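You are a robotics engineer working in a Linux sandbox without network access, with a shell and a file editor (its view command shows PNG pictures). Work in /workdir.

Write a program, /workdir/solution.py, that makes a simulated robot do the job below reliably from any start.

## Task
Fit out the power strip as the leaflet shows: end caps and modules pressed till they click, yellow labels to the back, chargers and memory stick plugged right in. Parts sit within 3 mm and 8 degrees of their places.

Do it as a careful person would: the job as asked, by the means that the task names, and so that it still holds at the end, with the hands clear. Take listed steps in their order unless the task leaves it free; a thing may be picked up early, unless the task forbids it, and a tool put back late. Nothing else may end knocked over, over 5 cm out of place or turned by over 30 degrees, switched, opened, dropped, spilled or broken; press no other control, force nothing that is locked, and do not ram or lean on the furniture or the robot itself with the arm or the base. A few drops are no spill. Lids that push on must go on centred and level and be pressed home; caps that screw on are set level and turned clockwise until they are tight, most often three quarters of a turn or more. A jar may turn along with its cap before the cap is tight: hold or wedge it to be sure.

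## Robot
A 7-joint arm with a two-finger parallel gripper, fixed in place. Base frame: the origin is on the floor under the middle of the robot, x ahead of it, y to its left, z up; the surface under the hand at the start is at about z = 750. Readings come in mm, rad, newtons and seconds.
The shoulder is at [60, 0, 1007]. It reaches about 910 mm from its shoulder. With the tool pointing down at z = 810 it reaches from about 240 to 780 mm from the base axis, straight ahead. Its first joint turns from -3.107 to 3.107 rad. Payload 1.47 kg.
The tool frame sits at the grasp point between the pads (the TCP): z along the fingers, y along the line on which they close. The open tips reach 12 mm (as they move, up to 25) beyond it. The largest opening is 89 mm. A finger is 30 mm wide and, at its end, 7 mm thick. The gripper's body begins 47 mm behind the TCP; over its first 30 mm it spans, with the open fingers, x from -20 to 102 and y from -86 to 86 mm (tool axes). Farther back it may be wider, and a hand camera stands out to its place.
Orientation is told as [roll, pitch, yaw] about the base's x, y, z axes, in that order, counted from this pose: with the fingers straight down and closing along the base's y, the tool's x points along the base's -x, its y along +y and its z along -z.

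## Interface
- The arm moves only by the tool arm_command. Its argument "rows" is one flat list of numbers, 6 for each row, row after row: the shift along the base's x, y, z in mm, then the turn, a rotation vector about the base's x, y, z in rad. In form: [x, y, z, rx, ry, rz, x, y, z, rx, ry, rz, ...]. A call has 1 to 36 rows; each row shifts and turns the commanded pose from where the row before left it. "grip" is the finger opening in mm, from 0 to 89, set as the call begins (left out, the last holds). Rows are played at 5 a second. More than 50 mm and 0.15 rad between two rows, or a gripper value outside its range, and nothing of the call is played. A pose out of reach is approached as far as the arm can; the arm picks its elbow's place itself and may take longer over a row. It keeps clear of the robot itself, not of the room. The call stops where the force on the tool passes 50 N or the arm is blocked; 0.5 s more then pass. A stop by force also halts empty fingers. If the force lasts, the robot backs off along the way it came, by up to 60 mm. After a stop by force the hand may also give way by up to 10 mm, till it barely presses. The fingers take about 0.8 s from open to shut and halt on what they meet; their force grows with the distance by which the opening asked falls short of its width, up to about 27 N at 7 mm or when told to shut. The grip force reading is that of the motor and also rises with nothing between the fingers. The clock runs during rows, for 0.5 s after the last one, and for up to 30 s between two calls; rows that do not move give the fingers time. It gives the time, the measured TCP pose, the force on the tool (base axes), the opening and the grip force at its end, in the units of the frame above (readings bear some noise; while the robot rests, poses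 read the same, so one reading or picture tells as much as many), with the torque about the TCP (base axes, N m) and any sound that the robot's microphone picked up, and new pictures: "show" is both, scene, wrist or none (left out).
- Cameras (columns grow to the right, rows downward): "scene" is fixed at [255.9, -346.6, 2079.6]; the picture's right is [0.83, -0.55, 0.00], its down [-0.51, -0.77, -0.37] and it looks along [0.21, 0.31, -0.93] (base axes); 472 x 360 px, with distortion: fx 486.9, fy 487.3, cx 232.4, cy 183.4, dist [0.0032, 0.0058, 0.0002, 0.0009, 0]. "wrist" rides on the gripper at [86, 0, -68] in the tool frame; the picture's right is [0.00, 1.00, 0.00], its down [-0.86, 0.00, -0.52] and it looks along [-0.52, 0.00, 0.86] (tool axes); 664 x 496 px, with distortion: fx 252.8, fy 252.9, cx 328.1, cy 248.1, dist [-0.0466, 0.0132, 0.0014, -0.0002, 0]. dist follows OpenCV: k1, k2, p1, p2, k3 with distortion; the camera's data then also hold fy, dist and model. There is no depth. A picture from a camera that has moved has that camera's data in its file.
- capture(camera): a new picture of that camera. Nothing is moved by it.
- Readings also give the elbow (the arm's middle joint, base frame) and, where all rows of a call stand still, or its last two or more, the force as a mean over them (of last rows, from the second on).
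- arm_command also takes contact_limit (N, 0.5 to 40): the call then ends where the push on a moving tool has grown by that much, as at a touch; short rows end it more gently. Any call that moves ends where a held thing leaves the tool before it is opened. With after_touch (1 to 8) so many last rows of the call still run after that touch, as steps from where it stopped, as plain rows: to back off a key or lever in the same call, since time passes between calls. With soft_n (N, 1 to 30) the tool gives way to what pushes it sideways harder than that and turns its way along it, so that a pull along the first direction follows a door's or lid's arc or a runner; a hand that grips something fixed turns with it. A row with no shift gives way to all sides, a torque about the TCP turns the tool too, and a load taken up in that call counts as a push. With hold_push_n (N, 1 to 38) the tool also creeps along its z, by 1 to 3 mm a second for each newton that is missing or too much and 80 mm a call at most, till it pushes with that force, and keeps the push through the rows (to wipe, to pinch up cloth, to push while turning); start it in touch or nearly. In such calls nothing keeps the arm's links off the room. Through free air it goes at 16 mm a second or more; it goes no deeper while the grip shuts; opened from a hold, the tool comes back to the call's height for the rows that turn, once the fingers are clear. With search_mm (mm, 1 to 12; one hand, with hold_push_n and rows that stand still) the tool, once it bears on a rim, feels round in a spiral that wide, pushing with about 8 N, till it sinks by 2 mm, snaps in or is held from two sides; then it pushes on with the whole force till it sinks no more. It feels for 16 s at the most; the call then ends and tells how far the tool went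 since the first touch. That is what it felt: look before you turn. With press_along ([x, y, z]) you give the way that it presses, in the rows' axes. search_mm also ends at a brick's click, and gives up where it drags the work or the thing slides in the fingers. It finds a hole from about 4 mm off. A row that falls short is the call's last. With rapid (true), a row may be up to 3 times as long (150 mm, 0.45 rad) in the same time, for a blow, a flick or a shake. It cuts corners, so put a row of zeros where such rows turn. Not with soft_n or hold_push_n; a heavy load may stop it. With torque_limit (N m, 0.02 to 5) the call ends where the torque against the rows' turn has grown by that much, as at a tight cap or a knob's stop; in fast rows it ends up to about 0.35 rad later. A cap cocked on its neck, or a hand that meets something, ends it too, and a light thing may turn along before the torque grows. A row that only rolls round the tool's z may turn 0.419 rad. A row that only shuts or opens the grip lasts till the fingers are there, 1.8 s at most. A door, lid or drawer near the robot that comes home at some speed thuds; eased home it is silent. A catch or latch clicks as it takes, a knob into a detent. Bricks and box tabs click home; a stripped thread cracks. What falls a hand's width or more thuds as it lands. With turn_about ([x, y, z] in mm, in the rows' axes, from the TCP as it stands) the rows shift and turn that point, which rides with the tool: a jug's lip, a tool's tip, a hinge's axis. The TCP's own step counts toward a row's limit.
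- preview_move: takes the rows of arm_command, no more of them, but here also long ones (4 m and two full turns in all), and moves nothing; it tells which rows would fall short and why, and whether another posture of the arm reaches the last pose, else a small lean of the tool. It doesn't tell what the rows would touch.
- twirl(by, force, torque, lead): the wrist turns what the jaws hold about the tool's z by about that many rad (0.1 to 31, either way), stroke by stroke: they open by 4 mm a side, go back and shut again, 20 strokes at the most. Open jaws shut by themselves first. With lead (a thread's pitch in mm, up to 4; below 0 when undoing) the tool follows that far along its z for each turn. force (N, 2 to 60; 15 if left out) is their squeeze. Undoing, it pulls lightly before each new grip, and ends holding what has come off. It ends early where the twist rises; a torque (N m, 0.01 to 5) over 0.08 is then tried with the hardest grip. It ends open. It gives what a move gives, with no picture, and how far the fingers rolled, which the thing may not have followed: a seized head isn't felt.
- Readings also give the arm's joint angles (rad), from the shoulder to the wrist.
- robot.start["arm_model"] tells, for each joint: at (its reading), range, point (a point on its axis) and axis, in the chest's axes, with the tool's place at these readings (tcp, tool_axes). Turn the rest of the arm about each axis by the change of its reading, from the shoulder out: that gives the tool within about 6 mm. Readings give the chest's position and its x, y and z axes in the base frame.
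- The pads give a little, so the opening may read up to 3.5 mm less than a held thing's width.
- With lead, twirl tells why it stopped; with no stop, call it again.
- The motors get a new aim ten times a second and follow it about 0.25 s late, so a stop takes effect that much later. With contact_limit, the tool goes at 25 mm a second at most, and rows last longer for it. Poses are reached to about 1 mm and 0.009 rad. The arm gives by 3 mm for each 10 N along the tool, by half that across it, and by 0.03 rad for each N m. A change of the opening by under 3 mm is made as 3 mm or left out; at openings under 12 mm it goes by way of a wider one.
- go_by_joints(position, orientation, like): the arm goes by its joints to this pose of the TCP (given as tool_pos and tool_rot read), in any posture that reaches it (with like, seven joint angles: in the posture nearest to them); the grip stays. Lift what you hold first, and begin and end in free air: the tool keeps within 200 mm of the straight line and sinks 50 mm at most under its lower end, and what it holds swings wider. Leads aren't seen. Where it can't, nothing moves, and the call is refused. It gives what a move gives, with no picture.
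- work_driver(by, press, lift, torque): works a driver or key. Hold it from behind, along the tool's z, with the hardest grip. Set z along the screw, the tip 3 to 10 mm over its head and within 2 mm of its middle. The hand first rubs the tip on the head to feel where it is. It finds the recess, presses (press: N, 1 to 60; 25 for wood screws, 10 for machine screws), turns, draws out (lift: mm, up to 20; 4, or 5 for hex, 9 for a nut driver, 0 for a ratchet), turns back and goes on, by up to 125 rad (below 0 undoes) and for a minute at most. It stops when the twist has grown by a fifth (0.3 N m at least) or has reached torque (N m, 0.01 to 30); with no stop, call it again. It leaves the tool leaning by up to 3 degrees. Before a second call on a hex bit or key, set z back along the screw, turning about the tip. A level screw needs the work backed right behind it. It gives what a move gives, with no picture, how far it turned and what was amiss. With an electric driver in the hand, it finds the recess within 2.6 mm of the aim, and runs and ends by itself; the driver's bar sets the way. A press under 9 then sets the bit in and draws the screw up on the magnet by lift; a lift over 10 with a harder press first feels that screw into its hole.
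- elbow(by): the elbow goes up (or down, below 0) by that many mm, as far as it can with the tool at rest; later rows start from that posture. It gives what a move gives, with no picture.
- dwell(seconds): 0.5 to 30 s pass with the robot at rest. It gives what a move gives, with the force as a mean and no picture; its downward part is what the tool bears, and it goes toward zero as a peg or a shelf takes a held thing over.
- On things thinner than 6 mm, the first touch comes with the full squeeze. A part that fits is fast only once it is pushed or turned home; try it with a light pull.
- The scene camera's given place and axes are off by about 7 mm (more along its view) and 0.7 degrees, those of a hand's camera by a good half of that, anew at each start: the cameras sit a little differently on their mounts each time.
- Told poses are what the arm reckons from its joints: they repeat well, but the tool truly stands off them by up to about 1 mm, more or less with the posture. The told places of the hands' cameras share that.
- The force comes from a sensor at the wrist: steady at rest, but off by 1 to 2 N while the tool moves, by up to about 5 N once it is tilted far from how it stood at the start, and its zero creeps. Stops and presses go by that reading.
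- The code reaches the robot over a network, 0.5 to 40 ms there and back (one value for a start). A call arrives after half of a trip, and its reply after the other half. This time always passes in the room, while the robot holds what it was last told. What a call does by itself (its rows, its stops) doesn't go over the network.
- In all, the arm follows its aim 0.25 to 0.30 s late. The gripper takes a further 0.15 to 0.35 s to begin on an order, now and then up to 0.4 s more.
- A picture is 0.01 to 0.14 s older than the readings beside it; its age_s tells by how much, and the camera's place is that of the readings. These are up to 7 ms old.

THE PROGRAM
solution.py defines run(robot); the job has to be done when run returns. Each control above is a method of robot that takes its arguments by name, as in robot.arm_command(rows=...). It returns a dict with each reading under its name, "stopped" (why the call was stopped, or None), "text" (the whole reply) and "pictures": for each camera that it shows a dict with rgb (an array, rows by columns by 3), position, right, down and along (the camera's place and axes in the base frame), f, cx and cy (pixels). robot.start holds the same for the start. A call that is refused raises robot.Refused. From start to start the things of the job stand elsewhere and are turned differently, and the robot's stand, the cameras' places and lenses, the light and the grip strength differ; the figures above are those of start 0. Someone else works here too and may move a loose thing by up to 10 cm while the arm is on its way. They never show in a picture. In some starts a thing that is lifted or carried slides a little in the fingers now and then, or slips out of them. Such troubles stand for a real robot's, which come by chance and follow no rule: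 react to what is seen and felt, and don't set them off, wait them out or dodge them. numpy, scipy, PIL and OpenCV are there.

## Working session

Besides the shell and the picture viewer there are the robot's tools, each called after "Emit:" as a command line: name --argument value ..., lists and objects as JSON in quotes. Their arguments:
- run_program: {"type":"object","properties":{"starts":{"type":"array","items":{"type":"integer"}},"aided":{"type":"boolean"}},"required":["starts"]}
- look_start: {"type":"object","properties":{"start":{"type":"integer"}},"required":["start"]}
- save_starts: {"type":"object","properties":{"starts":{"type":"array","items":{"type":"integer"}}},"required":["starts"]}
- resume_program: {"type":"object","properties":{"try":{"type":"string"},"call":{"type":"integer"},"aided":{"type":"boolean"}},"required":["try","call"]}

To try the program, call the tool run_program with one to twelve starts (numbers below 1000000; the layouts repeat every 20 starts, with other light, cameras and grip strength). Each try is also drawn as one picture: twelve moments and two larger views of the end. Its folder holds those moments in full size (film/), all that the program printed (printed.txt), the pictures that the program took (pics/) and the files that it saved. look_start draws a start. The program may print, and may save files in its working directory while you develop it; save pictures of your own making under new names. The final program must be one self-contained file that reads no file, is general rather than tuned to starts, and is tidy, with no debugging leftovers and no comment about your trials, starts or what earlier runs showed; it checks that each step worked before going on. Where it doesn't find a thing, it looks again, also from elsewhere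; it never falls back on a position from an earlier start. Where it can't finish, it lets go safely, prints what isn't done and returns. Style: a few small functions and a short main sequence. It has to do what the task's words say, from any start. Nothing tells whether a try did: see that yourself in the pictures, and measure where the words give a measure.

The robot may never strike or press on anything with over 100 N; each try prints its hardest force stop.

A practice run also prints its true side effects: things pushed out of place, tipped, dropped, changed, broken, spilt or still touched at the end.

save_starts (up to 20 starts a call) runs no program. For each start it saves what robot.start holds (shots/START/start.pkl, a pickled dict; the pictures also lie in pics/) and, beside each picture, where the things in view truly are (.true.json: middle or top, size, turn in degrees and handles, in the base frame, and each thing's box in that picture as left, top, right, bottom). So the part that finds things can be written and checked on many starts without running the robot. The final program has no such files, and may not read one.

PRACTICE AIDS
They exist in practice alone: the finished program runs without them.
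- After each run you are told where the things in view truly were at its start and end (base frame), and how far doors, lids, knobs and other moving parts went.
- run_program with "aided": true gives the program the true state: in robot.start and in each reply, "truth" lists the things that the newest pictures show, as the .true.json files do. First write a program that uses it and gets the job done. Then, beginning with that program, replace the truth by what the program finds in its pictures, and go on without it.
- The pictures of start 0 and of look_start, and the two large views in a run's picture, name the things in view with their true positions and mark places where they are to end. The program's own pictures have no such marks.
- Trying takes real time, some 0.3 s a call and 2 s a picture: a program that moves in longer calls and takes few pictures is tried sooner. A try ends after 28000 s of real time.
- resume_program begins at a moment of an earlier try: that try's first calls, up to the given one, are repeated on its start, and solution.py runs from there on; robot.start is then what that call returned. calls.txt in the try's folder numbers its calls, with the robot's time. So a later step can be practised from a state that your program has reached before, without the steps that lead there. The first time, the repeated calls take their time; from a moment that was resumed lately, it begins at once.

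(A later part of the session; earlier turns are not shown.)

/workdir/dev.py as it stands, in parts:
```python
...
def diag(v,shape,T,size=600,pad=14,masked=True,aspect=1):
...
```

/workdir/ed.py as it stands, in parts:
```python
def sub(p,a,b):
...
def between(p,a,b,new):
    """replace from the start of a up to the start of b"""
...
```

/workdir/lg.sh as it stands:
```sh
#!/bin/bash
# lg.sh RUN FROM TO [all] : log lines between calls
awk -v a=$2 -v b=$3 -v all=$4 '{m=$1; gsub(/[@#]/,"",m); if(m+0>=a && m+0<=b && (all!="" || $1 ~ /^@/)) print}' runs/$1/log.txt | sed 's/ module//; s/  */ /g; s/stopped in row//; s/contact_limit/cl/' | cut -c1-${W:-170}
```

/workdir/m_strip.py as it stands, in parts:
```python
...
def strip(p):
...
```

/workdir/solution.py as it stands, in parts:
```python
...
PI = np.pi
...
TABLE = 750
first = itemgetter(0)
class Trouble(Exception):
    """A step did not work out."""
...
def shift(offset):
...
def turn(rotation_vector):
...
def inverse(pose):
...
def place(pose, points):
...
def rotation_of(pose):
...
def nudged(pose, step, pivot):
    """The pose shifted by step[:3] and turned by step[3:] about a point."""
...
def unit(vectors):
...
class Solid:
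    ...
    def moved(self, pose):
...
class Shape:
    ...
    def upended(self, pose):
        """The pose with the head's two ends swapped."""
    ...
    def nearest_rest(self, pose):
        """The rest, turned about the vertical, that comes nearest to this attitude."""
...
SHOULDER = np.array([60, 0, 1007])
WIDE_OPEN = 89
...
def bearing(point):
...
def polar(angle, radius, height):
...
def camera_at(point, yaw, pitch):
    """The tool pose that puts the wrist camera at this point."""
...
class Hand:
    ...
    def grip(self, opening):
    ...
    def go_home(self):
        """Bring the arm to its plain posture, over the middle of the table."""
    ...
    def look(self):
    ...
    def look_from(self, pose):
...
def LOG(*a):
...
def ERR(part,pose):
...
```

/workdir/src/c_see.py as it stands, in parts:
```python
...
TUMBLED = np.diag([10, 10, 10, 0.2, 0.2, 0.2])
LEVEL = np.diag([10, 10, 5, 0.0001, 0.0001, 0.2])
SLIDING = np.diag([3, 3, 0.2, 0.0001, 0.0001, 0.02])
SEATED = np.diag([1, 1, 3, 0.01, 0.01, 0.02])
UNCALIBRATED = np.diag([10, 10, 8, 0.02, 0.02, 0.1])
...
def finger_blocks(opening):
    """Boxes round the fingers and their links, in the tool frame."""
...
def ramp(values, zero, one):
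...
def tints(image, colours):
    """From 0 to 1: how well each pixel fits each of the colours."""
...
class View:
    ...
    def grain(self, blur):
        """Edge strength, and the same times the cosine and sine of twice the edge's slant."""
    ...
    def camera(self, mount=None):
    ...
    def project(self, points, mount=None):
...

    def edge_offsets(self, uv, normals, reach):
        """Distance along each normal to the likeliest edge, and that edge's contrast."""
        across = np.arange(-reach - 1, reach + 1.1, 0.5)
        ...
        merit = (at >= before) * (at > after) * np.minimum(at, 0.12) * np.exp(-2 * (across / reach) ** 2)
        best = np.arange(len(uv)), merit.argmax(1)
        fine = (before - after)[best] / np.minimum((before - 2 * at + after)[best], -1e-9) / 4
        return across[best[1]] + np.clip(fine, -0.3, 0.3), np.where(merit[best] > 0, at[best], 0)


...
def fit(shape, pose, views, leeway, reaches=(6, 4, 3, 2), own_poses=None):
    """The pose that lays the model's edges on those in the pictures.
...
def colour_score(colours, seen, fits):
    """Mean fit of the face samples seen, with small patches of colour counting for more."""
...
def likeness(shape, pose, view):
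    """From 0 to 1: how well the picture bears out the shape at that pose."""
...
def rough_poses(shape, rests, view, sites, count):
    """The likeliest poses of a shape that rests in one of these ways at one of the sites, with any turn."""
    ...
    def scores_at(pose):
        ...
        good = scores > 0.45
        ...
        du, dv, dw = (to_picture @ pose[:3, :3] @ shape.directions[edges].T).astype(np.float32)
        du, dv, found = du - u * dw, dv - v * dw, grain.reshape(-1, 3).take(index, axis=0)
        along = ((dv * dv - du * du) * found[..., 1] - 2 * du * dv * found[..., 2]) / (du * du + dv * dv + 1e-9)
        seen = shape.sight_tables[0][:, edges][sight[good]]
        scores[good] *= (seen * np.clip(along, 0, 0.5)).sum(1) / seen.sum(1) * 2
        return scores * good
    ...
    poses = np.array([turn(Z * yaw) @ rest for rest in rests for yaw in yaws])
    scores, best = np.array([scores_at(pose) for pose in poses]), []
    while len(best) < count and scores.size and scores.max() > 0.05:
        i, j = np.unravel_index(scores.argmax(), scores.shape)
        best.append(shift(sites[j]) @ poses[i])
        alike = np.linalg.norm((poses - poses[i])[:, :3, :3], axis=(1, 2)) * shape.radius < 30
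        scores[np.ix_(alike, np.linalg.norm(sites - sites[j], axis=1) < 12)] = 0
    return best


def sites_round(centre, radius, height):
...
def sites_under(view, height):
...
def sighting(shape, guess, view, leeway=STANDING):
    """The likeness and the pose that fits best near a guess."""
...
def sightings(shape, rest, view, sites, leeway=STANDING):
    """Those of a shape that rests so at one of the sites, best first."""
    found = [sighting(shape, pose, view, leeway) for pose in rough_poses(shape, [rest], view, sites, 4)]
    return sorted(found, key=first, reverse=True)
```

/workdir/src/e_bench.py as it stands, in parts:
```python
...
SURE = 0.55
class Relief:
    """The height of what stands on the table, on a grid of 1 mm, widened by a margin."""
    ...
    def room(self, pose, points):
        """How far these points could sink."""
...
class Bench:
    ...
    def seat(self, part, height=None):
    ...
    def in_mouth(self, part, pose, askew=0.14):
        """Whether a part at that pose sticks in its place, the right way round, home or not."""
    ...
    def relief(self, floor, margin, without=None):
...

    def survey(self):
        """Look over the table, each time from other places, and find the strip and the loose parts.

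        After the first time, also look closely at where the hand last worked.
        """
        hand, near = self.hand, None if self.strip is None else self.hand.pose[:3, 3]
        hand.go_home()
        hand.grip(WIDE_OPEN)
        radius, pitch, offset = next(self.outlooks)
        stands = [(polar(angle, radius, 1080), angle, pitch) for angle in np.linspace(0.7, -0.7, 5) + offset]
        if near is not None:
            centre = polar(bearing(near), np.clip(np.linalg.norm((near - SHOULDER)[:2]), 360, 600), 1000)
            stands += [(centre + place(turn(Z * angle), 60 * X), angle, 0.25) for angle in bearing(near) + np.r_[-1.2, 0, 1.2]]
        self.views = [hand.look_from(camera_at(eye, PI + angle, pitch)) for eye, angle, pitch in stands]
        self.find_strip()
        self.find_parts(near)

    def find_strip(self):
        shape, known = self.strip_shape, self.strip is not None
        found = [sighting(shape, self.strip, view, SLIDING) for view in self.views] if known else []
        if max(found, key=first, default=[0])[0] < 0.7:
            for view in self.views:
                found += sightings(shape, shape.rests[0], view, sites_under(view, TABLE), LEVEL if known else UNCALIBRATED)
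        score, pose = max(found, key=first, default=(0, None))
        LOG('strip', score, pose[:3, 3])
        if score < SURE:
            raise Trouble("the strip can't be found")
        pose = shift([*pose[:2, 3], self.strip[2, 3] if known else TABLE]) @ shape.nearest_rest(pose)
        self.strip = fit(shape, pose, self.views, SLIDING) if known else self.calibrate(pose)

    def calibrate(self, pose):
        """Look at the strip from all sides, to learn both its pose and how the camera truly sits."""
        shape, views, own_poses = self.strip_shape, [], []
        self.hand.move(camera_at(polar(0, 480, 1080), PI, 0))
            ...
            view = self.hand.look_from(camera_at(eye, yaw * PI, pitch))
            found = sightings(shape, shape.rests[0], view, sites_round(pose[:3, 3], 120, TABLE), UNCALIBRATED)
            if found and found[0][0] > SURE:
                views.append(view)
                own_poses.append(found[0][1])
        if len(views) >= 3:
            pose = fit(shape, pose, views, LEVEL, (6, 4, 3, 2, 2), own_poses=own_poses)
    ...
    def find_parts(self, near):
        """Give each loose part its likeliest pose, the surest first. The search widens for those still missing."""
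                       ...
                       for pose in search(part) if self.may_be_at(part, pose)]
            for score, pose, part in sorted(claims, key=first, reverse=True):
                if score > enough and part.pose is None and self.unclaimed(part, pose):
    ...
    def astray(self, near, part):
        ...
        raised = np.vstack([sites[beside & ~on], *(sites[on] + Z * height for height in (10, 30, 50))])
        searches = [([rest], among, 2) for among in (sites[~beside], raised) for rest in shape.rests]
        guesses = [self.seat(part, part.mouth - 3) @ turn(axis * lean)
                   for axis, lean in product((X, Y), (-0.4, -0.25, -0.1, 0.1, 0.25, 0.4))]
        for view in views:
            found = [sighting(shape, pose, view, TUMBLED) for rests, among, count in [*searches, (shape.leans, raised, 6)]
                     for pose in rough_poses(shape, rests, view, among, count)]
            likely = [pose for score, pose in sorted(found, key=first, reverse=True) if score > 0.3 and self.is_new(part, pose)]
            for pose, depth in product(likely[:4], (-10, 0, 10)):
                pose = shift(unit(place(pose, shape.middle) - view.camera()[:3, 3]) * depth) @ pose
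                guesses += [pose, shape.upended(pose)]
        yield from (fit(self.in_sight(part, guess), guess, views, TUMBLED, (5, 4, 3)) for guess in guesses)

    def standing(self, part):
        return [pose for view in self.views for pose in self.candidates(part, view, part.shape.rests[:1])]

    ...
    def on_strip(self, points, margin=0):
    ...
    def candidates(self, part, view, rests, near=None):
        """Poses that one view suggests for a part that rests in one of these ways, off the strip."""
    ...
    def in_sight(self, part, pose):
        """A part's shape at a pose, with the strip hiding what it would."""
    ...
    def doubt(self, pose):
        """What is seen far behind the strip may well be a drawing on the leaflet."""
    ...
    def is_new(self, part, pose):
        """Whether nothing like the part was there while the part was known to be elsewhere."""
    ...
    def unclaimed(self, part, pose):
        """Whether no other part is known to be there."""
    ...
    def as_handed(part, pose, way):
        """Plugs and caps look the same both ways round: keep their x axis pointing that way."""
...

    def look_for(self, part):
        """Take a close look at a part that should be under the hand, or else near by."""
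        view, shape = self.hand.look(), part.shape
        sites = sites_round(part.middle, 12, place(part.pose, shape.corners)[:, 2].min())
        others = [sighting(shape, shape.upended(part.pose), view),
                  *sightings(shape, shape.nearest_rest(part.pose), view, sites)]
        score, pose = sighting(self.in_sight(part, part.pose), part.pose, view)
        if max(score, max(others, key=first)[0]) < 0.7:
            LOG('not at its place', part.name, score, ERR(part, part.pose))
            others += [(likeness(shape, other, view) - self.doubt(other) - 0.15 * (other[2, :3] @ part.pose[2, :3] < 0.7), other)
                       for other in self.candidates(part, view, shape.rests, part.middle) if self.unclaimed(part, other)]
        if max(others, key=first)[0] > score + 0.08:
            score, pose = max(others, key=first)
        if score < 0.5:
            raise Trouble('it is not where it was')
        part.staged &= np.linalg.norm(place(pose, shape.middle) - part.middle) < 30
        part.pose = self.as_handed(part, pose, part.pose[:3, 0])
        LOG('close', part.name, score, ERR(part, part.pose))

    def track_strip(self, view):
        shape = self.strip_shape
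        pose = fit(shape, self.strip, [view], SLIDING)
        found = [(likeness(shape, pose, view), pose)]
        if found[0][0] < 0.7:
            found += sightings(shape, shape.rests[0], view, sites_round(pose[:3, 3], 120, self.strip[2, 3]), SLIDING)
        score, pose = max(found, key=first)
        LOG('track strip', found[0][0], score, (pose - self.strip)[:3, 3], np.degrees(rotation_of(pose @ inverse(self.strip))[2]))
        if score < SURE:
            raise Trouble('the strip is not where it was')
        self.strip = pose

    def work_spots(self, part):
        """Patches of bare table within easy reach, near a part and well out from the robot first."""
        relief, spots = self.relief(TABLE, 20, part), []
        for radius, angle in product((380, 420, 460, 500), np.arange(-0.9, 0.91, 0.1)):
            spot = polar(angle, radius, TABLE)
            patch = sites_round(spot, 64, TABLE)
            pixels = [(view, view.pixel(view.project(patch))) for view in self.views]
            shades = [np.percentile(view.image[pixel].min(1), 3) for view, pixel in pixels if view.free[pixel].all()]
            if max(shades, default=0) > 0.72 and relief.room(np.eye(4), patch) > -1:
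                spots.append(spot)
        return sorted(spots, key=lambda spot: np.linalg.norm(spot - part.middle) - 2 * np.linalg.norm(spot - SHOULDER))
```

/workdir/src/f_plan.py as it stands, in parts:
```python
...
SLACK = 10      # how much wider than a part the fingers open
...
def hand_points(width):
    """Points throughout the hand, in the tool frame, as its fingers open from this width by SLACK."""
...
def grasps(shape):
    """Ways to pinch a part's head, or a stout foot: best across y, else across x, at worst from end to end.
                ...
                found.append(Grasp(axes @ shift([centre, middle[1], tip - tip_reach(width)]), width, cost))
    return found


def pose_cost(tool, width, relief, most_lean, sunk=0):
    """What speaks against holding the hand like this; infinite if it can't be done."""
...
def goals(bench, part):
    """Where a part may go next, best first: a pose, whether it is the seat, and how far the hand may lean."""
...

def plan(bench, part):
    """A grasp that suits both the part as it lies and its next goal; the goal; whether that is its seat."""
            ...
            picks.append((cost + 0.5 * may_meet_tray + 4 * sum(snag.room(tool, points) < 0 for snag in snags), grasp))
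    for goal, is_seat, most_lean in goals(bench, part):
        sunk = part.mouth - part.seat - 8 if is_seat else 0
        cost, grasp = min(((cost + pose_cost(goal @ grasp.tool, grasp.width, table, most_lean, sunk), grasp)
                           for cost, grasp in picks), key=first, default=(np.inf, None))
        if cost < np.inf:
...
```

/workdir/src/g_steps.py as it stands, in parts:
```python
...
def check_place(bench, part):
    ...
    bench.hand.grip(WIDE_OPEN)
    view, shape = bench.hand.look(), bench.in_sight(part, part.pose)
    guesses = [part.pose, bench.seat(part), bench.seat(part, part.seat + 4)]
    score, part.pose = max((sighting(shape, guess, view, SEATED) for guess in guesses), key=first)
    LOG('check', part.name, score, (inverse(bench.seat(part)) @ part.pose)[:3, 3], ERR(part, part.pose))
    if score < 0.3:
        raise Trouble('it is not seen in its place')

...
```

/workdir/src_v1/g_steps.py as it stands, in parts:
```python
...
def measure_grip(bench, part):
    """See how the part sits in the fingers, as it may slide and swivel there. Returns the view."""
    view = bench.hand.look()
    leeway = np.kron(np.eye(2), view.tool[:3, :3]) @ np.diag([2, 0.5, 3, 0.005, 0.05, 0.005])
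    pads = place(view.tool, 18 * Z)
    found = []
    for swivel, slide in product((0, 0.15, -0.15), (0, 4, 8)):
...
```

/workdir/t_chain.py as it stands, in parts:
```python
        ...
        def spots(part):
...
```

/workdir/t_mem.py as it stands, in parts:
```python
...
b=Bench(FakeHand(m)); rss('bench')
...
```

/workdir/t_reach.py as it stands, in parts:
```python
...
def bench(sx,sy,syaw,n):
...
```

```bash
cd /workdir; export OMP_NUM_THREADS=1 OPENBLAS_NUM_THREADS=1; python - <<'E'
from ed import *
sub('g_steps.py',"""    view, shape = bench.hand.look(), bench.in_sight(part, part.pose)
    guesses =""","""    view = bench.hand.look()
    bench.track_strip(view)
    shape = bench.in_sight(part, part.pose)
    guesses =""")
sub('g_steps.py',"""    if score < 0.3:
        raise Trouble('it is not seen in its place')""","""    if score < 0.3 or not bench.in_mouth(part, part.pose):
        raise Trouble('it is not seen in its place')""")
sub('e_bench.py',"""        if score < 0.5:
            raise Trouble('it is not where it was')""","""        if score < 0.45:
            raise Trouble('it is not where it was')""")
E
python build.py final; awk 'length>115 {print FNR": "length": "$0}' solution.py; grep -h 'track strip' runs/01[0-6]_start*/log.txt | python -c "
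import sys,re,numpy as np
for l in sys.stdin:
    e=np.array(re.search(r'\[([^\]]*)\]',l)[1].split(),float)
    if np.linalg.norm(e)>2.5: print(l.strip())"; python -m pyflakes solution.py 2>&1 | head
```

```text
1286 lines
355: 118:         tensor = np.dstack([dx * dx + dy * dy, dx * dx - dy * dy, 2 * dx * dy]).reshape(*self.free.shape, 3, 3).sum(3)
466: 119:     colours = colour_score(shape.colours, seen, shape.colours.choose(tints(view.image[pixel][None], shape.palette))[0])
764: 127:             stands += [(centre + place(turn(Z * angle), 60 * X), angle, 0.25) for angle in bearing(near) + np.r_[-1.2, 0, 1.2]]
774: 123:                 found += sightings(shape, shape.rests[0], view, sites_under(view, TABLE), LEVEL if known else UNCALIBRATED)
831: 122:             found = [sighting(shape, pose, view, TUMBLED) for rests, among, count in [*searches, (shape.leans, raised, 6)]
833: 128:             likely = [pose for score, pose in sorted(found, key=first, reverse=True) if score > 0.3 and self.is_new(part, pose)]
868: 117:         return np.mean(sorted([0.4] + [likeness(shape, pose, view) for view in views])[-3:]) - self.doubt(pose), pose
883: 122:         lowest = points[:, 2].max() - 48 if self.on_strip(place(pose, part.shape.middle), -12) else points[:, 2].min() + 6
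904: 129:             others += [(likeness(shape, other, view) - self.doubt(other) - 0.15 * (other[2, :3] @ part.pose[2, :3] < 0.7), other)
905: 121:                        for other in self.candidates(part, view, shape.rests, part.middle) if self.unclaimed(part, other)]
918: 117:             found += sightings(shape, shape.rests[0], view, sites_round(pose[:3, 3], 120, self.strip[2, 3]), SLIDING)
931: 117:             shades = [np.percentile(view.image[pixel].min(1), 3) for view, pixel in pixels if view.free[pixel].all()]
934: 119:         return sorted(spots, key=lambda spot: np.linalg.norm(spot - part.middle) - 2 * np.linalg.norm(spot - SHOULDER))
952: 117:     fingers = [np.vstack([a.corners, b.corners]) for a, b in zip(finger_blocks(width), finger_blocks(width + SLACK))]
1016: 119:     head = rest[:3, 2] if abs(rest[2, 2]) < 0.5 else max(rest[:3, 0], -rest[:3, 0], key=lambda way: -way @ part.middle)
1038: 118:             picks.append((cost + 0.5 * may_meet_tray + 4 * sum(snag.room(tool, points) < 0 for snag in snags), grasp))
1116: 116:     leeway = np.kron(np.eye(2), view.tool[:3, :3]) @ np.diag([1, 0.5, 3, 0.005, 0.02 if part.plug else 0.04, 0.005])
1118: 117:         guess = nudged(view.tool @ hand.held, np.r_[-Z * slide, view.tool[:3, 1] * swivel], place(view.tool, 18 * Z))
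@48 track strip 0.86 0.86 [ 2.45  0.56 -0.25] -0.01
@49 track strip 0.3 0.84 [ 4.53 -2.16 -0.02] 0.0
@69 track strip 0.35 0.83 [-4.02  2.11 -0.08] 0.0
@365 track strip 0.7 0.7 [-2.75  0.89  0.02] 0.06
@53 track strip 0.87 0.87 [ 2.24 -1.61 -0.09] -0.02
@73 track strip 0.9 0.9 [-2.21  1.32  0.04] -0.02
python3.13: No module named pyflakes
```

```bash
cd /workdir; grep -l '@49 track strip 0.3 \|@53 track strip 0.87 0.87 \[ 2.24\|@48 track strip 0.86 0.86 \[ 2.45' runs/01*/log.txt; for r in runs/016_start*; do echo $r $(grep -h calibrated $r/log.txt | cut -c15-140); done; f=$(grep -l '@49 track strip 0.3 ' runs/01*/log.txt); W=170 ./lg.sh $(basename $(dirname $f)) 23 72 | grep -v found
```

```text
runs/013_start46/log.txt
runs/015_start69/log.txt
runs/016_start114/log.txt
runs/016_start104 [545.4 -51.22 748.9 ] [ 3.32 0.05 1.82 -0.3 0.14 0.38] [0.98, 0.97, 0.9, 0.94, 0.98]
runs/016_start108 [583.65 38.32 749.94] [-4.25 -0.5 1.8 0.25 0.1 -0.12] [0.95, 0.96, 0.96, 0.99, 0.96]
runs/016_start109 [540.33 -29.59 749.75] [-0.7 1.26 0.3 0.28 0.1 0.31] [0.95, 0.97, 0.92, 0.97, 0.96]
runs/016_start111 [547.3 -0.26 749.63] [ 0.52 0.35 6.98 0.06 -0.27 -0.02] [0.97, 0.92, 0.94, 0.98, 0.98]
runs/016_start112 [546.24 52.83 750.32] [-3.07 -3.06 6.26 0.15 -0.49 -0.2 ] [0.97, 0.93, 0.93, 0.95, 0.97]
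runs/016_start113 [570.36 9.09 749.44] [-0.74 -0.16 3.08 -0.12 0.03 -0.43] [0.95, 0.96, 0.88, 0.95, 0.96]
runs/016_start114 [570.52 60.28 749.89] [-4.45 0.28 1.31 -0.37 -0.28 0.39] [0.94, 0.95, 0.88, 0.93, 0.95]
runs/016_start115 [533.4 16.23 749.67] [ 1.88 2.15 3.58 0.29 -0.26 0.04] [0.97, 0.97, 0.98, 0.94, 0.98]
runs/016_start116 [620.05 -39.73 748.92] [ 3.4 6.03 -9.65 0.05 -0.04 0.04] [0.84, 0.93, 0.92, 0.9, 0.94]
runs/016_start117 [520.22 60.13 750.1 ] [-5.9 -0.44 -7.29 0.2 -0.07 0.46] [0.95, 0.96, 0.98, 0.92, 0.93]
runs/016_start118 [520.01 60.13 750.27] [-3.41 3.36 -1.6 -0.37 -0.05 0.26] [0.96, 0.97, 0.89, 0.86, 0.84]
runs/016_start119 [520.08 60.28 750.08] [ 5.53 2.87 -3.14 -0.11 0.07 -0.67] [0.95, 0.94, 0.96, 0.93, 0.92]
@23 calibrated [539.89 -29.34 749.34] [-0.4 0.48 -1.63 0.24 -0.25 0.34] [0.96, 0.94, 0.95, 0.86, 0.96]
@25 close left end cap 0.96 at [ 492.3 -381.9 775. ] yaw -93 tilt 0 ERR [ 1.3 1.1 -1. ] dyaw -0.6 ttilt 0
@25 grasp left end cap seat w 57 tcp [-5.8 0. 51.05] z [-0. 0. -1.] x [ 1. -0. -0.]
@32 held left end cap 0.95 at [563.1 100.5 838.9] yaw -100 tilt 1 ERR [ 0.1 1.5 -2.1] dyaw -1.0 ttilt 1 moved [-0.1 -0.1 0.69] [-0.01 1.14 0.01]
@32 track strip 0.93 0.93 [-2.28 0.78 -0.13] -0.0
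@36 inserted left end cap True over seat -0.71 room 30.22
@40 check left end cap 0.76 [0.03 0.48 0.54] at [561.4 99.9 780. ] yaw -100 tilt 0 ERR [ 0.4 0.9 -1. ] dyaw -1.3 ttilt 0
@40 HOME left end cap
@42 close right end cap 0.99 at [ 509.5 -298.8 775.3] yaw -110 tilt 0 ERR [ 0.5 1.2 -0.7] dyaw -1.0 ttilt 0
@42 grasp right end cap seat w 57 tcp [ 6.2 -0. 47.05] z [-0. 0. -1.] x [ 1. -0. -0.]
@49 held right end cap 0.91 at [ 514.5 -157. 840.1] yaw -100 tilt 1 ERR [ 0.5 1. -0.9] dyaw -1.5 ttilt 1 moved [ 0.49 -0.26 0.16] [-0.02 1.39 0.02]
@49 track strip 0.3 0.84 [ 4.53 -2.16 -0.02] 0.0
@56 inserted right end cap True over seat 0.25 room 27.09
@60 check right end cap 0.8 [ 0.91 -0.91 1.97] at [ 517.7 -160. 781.4] yaw -100 tilt 0 ERR [-1.3 -1. 0.4] dyaw -1.3 ttilt 0
@60 HOME right end cap
@62 close switch 0.79 at [560.2 311.6 773.5] yaw -76 tilt 0 ERR [-0.8 0.6 0.5] dyaw -0.2 ttilt 0
@62 grasp switch seat w 45 tcp [ 0.1 0. 54. ] z [ 0. 0. -1.] x [-1. 0. -0.]
@69 held switch 0.72 at [558.6 59.3 837.4] yaw -101 tilt 1 ERR [-0.4 0.3 -0.6] dyaw 0.3 ttilt 0 moved [ 0.07 -0.41 -0.07] [-0.15 0.89 0.16]
@69 track strip 0.35 0.83 [-4.02 2.11 -0.08] 0.0
```

```bash
cd /workdir; export OMP_NUM_THREADS=1 OPENBLAS_NUM_THREADS=1; python - <<'E'
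from ed import *
c='c_see.py'; e='e_bench.py'
sub(c,"""        tensor = np.dstack([dx * dx + dy * dy, dx * dx - dy * dy, 2 * dx * dy]).reshape(*self.free.shape, 3, 3).sum(3)
""","""        tensor = np.dstack([term.sum(2) for term in (dx * dx + dy * dy, dx * dx - dy * dy, 2 * dx * dy)])
""")
sub(c,"""    colours = colour_score(shape.colours, seen, shape.colours.choose(tints(view.image[pixel][None], shape.palette))[0])
    return edges * colours * ramp(""","""    fits = shape.colours.choose(tints(view.image[pixel][None], shape.palette))[0]
    return edges * colour_score(shape.colours, seen, fits) * ramp(""")
between(e,"    def survey(self):","    def calibrate(self, pose):",'''    def survey(self):
        """Look over the table, each time from other places, and find the strip and the loose parts.

        After the first time, also look closely at where the hand last worked.
        """
        hand, near = self.hand, None if self.strip is None else self.hand.pose[:3, 3]
        hand.go_home()
        hand.grip(WIDE_OPEN)
        radius, pitch, offset = next(self.outlooks)
        stands = [(polar(angle, radius, 1080), angle, pitch) for angle in np.linspace(0.7, -0.7, 5) + offset]
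        if near is not None:
            centre = polar(bearing(near), np.clip(np.linalg.norm((near - SHOULDER)[:2]), 360, 600), 1000)
            angles = bearing(near) + np.array([-1.2, 0, 1.2])
            stands += [(centre + place(turn(Z * angle), 60 * X), angle, 0.25) for angle in angles]
        self.views = [hand.look_from(camera_at(eye, PI + angle, pitch)) for eye, angle, pitch in stands]
        self.find_strip()
        self.find_parts(near)

    def find_strip(self):
        shape, known = self.strip_shape, self.strip is not None
        found = [sighting(shape, self.strip, view, SLIDING) for view in self.views] if known else []
        if best(found)[0] < 0.7:
            leeway = LEVEL if known else UNCALIBRATED
            for view in self.views:
                found += sightings(shape, shape.rests[0], view, sites_under(view, TABLE), leeway)
        score, pose = best(found)
        LOG('strip', score, pose[:3, 3])
        if score < SURE:
            raise Trouble("the strip can't be found")
        pose = shift([*pose[:2, 3], self.strip[2, 3] if known else TABLE]) @ shape.nearest_rest(pose)
        self.strip = fit(shape, pose, self.views, SLIDING) if known else self.calibrate(pose)

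''')
sub(e,"""            found = sightings(shape, shape.rests[0], view, sites_round(pose[:3, 3], 120, TABLE), UNCALIBRATED)
            if found and found[0][0] > SURE:
                views.append(view)
                own_poses.append(found[0][1])
""","""            sites = sites_round(pose[:3, 3], 120, TABLE)
            score, own_pose = best(sightings(shape, shape.rests[0], view, sites, UNCALIBRATED))
            if score > SURE:
                views.append(view)
                own_poses.append(own_pose)
""")
sub(e,"for score, pose, part in sorted(claims, key=first, reverse=True):","for score, pose, part in ranked(claims):")
between(e,"        searches = [([rest], among, 2)","    def standing(self, part):",'''        searches = [([rest], among, 2) for among in (sites[~beside], raised) for rest in shape.rests]
        searches.append((shape.leans, raised, 6))
        guesses = [self.seat(part, part.mouth - 3) @ turn(axis * lean)
                   for axis, lean in product((X, Y), (-0.4, -0.25, -0.1, 0.1, 0.25, 0.4))]
        for view in views:
            found = [sighting(shape, pose, view, TUMBLED)
                     for rests, among, count in searches for pose in rough_poses(shape, rests, view, among, count)]
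            likely = [pose for score, pose in ranked(found) if score > 0.3 and self.is_new(part, pose)]
            for pose, depth in product(likely[:4], (-10, 0, 10)):
                pose = shift(unit(place(pose, shape.middle) - view.camera()[:3, 3]) * depth) @ pose
                guesses += [pose, shape.upended(pose)]
        yield from (fit(self.in_sight(part, guess), guess, views, TUMBLED, (5, 4, 3)) for guess in guesses)

''')
sub(e,"""        return np.mean(sorted([0.4] + [likeness(shape, pose, view) for view in views])[-3:]) - self.doubt(pose), pose
""","""        scores = sorted([0.4] + [likeness(shape, pose, view) for view in views])
        return np.mean(scores[-3:]) - self.doubt(pose), pose
""")
sub(e,"""        lowest = points[:, 2].max() - 48 if self.on_strip(place(pose, part.shape.middle), -12) else points[:, 2].min() + 6
        return lowest > 0 and (sunk""","""        over_bays = self.on_strip(place(pose, part.shape.middle), -12)
        high_enough = points[:, 2].max() > 48 if over_bays else points[:, 2].min() > -6
        return high_enough and (sunk""")
between(e,"    def look_for(self, part):","    def work_spots(self, part):",'''    def look_for(self, part):
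        """Take a close look at a part that should be under the hand, or else near by."""
        view, shape = self.hand.look(), part.shape
        sites = sites_round(part.middle, 12, place(part.pose, shape.corners)[:, 2].min())
        others = sightings(shape, shape.nearest_rest(part.pose), view, sites)
        others.append(sighting(shape, shape.upended(part.pose), view))
        score, pose = sighting(self.in_sight(part, part.pose), part.pose, view)
        if max(score, best(others)[0]) < 0.7:
            LOG('not at its place', part.name, score, ERR(part, part.pose))
            for other in self.candidates(part, view, shape.rests, part.middle):
                tipped = other[2, :3] @ part.pose[2, :3] < 0.7
                if self.unclaimed(part, other):
                    others.append((likeness(shape, other, view) - self.doubt(other) - 0.15 * tipped, other))
        if best(others)[0] > score + 0.08:
            score, pose = best(others)
        if score < 0.45:
            raise Trouble('it is not where it was')
        part.staged &= np.linalg.norm(place(pose, shape.middle) - part.middle) < 30
        part.pose = self.as_handed(part, pose, part.pose[:3, 0])
        LOG('close', part.name, score, ERR(part, part.pose))

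    def track_strip(self, view):
        """Follow the strip, which may have slid or been moved."""
        shape = self.strip_shape
        pose = fit(shape, self.strip, [view], SLIDING)
        found = [(likeness(shape, pose, view), pose)]
        if best(found)[0] < 0.7:
            sites = sites_round(pose[:3, 3], 120, self.strip[2, 3])
            found += sightings(shape, shape.rests[0], view, sites, SLIDING)
        score, pose = best(found)
        LOG('track strip', found[0][0], score, (pose - self.strip)[:3, 3], np.degrees(rotation_of(pose @ inverse(self.strip))[2]))
        if score < SURE:
            raise Trouble('the strip is not where it was')
        self.strip = pose

''')
sub(e,"""            pixels = [(view, view.pixel(view.project(patch))) for view in self.views]
            shades = [np.percentile(view.image[pixel].min(1), 3) for view, pixel in pixels if view.free[pixel].all()]
            if max(shades, default=0) > 0.72 and relief.room(np.eye(4), patch) > -1:
                spots.append(spot)
        return sorted(spots, key=lambda spot: np.linalg.norm(spot - part.middle) - 2 * np.linalg.norm(spot - SHOULDER))
""","""            if any(view.shows_bare(patch) for view in self.views) and relief.room(np.eye(4), patch) > -1:
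                spots.append((2 * np.linalg.norm(spot - SHOULDER) - np.linalg.norm(spot - part.middle), spot))
        return [spot for _, spot in ranked(spots)]
""")
sub(c,"""    def edge_offsets(self""","""    def shows_bare(self, points):
        \"\"\"Whether these points are all in sight, and as bright as the table.\"\"\"
        pixel = self.pixel(self.project(points))
        return self.free[pixel].all() and np.percentile(self.image[pixel].min(1), 3) > 0.72

    def edge_offsets(self""")
sub(c,'''    """Those of a shape that rests so at one of the sites, best first."""
    found = [sighting(shape, pose, view, leeway) for pose in rough_poses(shape, [rest], view, sites, 4)]
    return sorted(found, key=first, reverse=True)
''','''    """Those of a shape that rests so at one of the sites."""
    return [sighting(shape, pose, view, leeway) for pose in rough_poses(shape, [rest], view, sites, 4)]


def ranked(scored):
    return sorted(scored, key=first, reverse=True)


def best(scored):
    return max(scored, key=first, default=(0, None))
''')
sub(c,"""    scores, best = np.array([scores_at(pose) for pose in poses]), []
    while len(best) < count""","""    scores, found = np.array([scores_at(pose) for pose in poses]), []
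    while len(found) < count""")
sub(c,"        best.append(shift(sites[j]) @ poses[i])","        found.append(shift(sites[j]) @ poses[i])")
sub(c,"    return best\n","    return found\n")
sub(c,"""        du, dv, found = du - u * dw, dv - v * dw, grain.reshape(-1, 3).take(index, axis=0)
        along = ((dv * dv - du * du) * found[..., 1] - 2 * du * dv * found[..., 2]) / (du * du + dv * dv + 1e-9)
""","""        du, dv, slant = du - u * dw, dv - v * dw, grain.reshape(-1, 3).take(index, axis=0)
        along = ((dv * dv - du * du) * slant[..., 1] - 2 * du * dv * slant[..., 2]) / (du * du + dv * dv + 1e-9)
""")
sub(c,"""        best = np.arange(len(uv)), merit.argmax(1)
        fine = (before - after)[best] / np.minimum((before - 2 * at + after)[best], -1e-9) / 4
        return across[best[1]] + np.clip(fine, -0.3, 0.3), np.where(merit[best] > 0, at[best], 0)
""","""        peak = np.arange(len(uv)), merit.argmax(1)
        fine = (before - after)[peak] / np.minimum((before - 2 * at + after)[peak], -1e-9) / 4
        return across[peak[1]] + np.clip(fine, -0.3, 0.3), np.where(merit[peak] > 0, at[peak], 0)
""")
g='g_steps.py'
sub(g,"    score, pose = max(found, key=first)\n","    score, pose = best(found)\n")
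sub(g,"max((sighting(shape, guess, view, SEATED) for guess in guesses), key=first)","best(sighting(shape, guess, view, SEATED) for guess in guesses)")
sub(g,"""    leeway = np.kron(np.eye(2), view.tool[:3, :3]) @ np.diag([1, 0.5, 3, 0.005, 0.02 if part.plug else 0.04, 0.005])
    for swivel, slide in product(swivels, (0, 3, 6, 9)):
        guess = nudged(view.tool @ hand.held, np.r_[-Z * slide, view.tool[:3, 1] * swivel], place(view.tool, 18 * Z))
""","""    axes, pads = view.tool[:3, :3], place(view.tool, 18 * Z)
    leeway = np.kron(np.eye(2), axes) @ np.diag([1, 0.5, 3, 0.005, 0.02 if part.plug else 0.04, 0.005])
    for swivel, slide in product(swivels, (0, 3, 6, 9)):
        guess = nudged(view.tool @ hand.held, np.r_[-Z * slide, axes[:, 1] * swivel], pads)
""")
f='f_plan.py'
sub(f,"""    fingers = [np.vstack([a.corners, b.corners]) for a, b in zip(finger_blocks(width), finger_blocks(width + SLACK))]
""","""    shut, opened = finger_blocks(width), finger_blocks(width + SLACK)
    fingers = [np.vstack([a.corners, b.corners]) for a, b in zip(shut, opened)]
""")
sub(f,"""    head = rest[:3, 2] if abs(rest[2, 2]) < 0.5 else max(rest[:3, 0], -rest[:3, 0], key=lambda way: -way @ part.middle)
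""","""    head = rest[:3, 2] if abs(rest[2, 2]) < 0.5 else -rest[:3, 0] * np.sign(rest[:3, 0] @ part.middle)
""")
between(f,"def plan(bench, part):","    for goal, is_seat, most_lean in goals(bench, part):",'''def picks(bench, part):
    """The grasps in which a part can be taken as it lies, each with its cost."""
    floor = min(place(part.pose, part.shape.corners)[:, 2].min() + 0.5, TABLE + 5)
    around, snags = bench.relief(floor, 3, part), [Relief(tips, 0, 3) for tips in part.snags]
    most_lean = 1.25 if part.staged else 0.8 if part.pose[2, 2] > 0.9 else 0.55
    for grasp in grasps(part.shape):
        tool, points = part.pose @ grasp.tool, hand_points(grasp.width)
        cost = grasp.cost + pose_cost(tool, grasp.width, around, most_lean)
        if cost < np.inf:
            may_meet_tray = not part.staged and place(tool, points)[:, 2].min() < TABLE + 12
            yield cost + 0.5 * may_meet_tray + 4 * sum(snag.room(tool, points) < 0 for snag in snags), grasp


def plan(bench, part):
    """A grasp that suits both the part as it lies and its next goal; the goal; whether that is its seat."""
    options, table = list(picks(bench, part)), bench.relief(TABLE + 1, 4 if part.plug else 2, part)
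''')
sub(f,"for cost, grasp in picks), key=first","for cost, grasp in options), key=first")
E
python build.py final; awk 'length>116 {print FNR": "length": "$0}' solution.py; python t_mem.py | tail -3; python build.py
```

```text
1311 lines
plan white charger now 216 peak 216 cpu 63.8
plan black charger now 218 peak 218 cpu 65.1
plan memory stick now 221 peak 221 cpu 66.2
1361 lines
```

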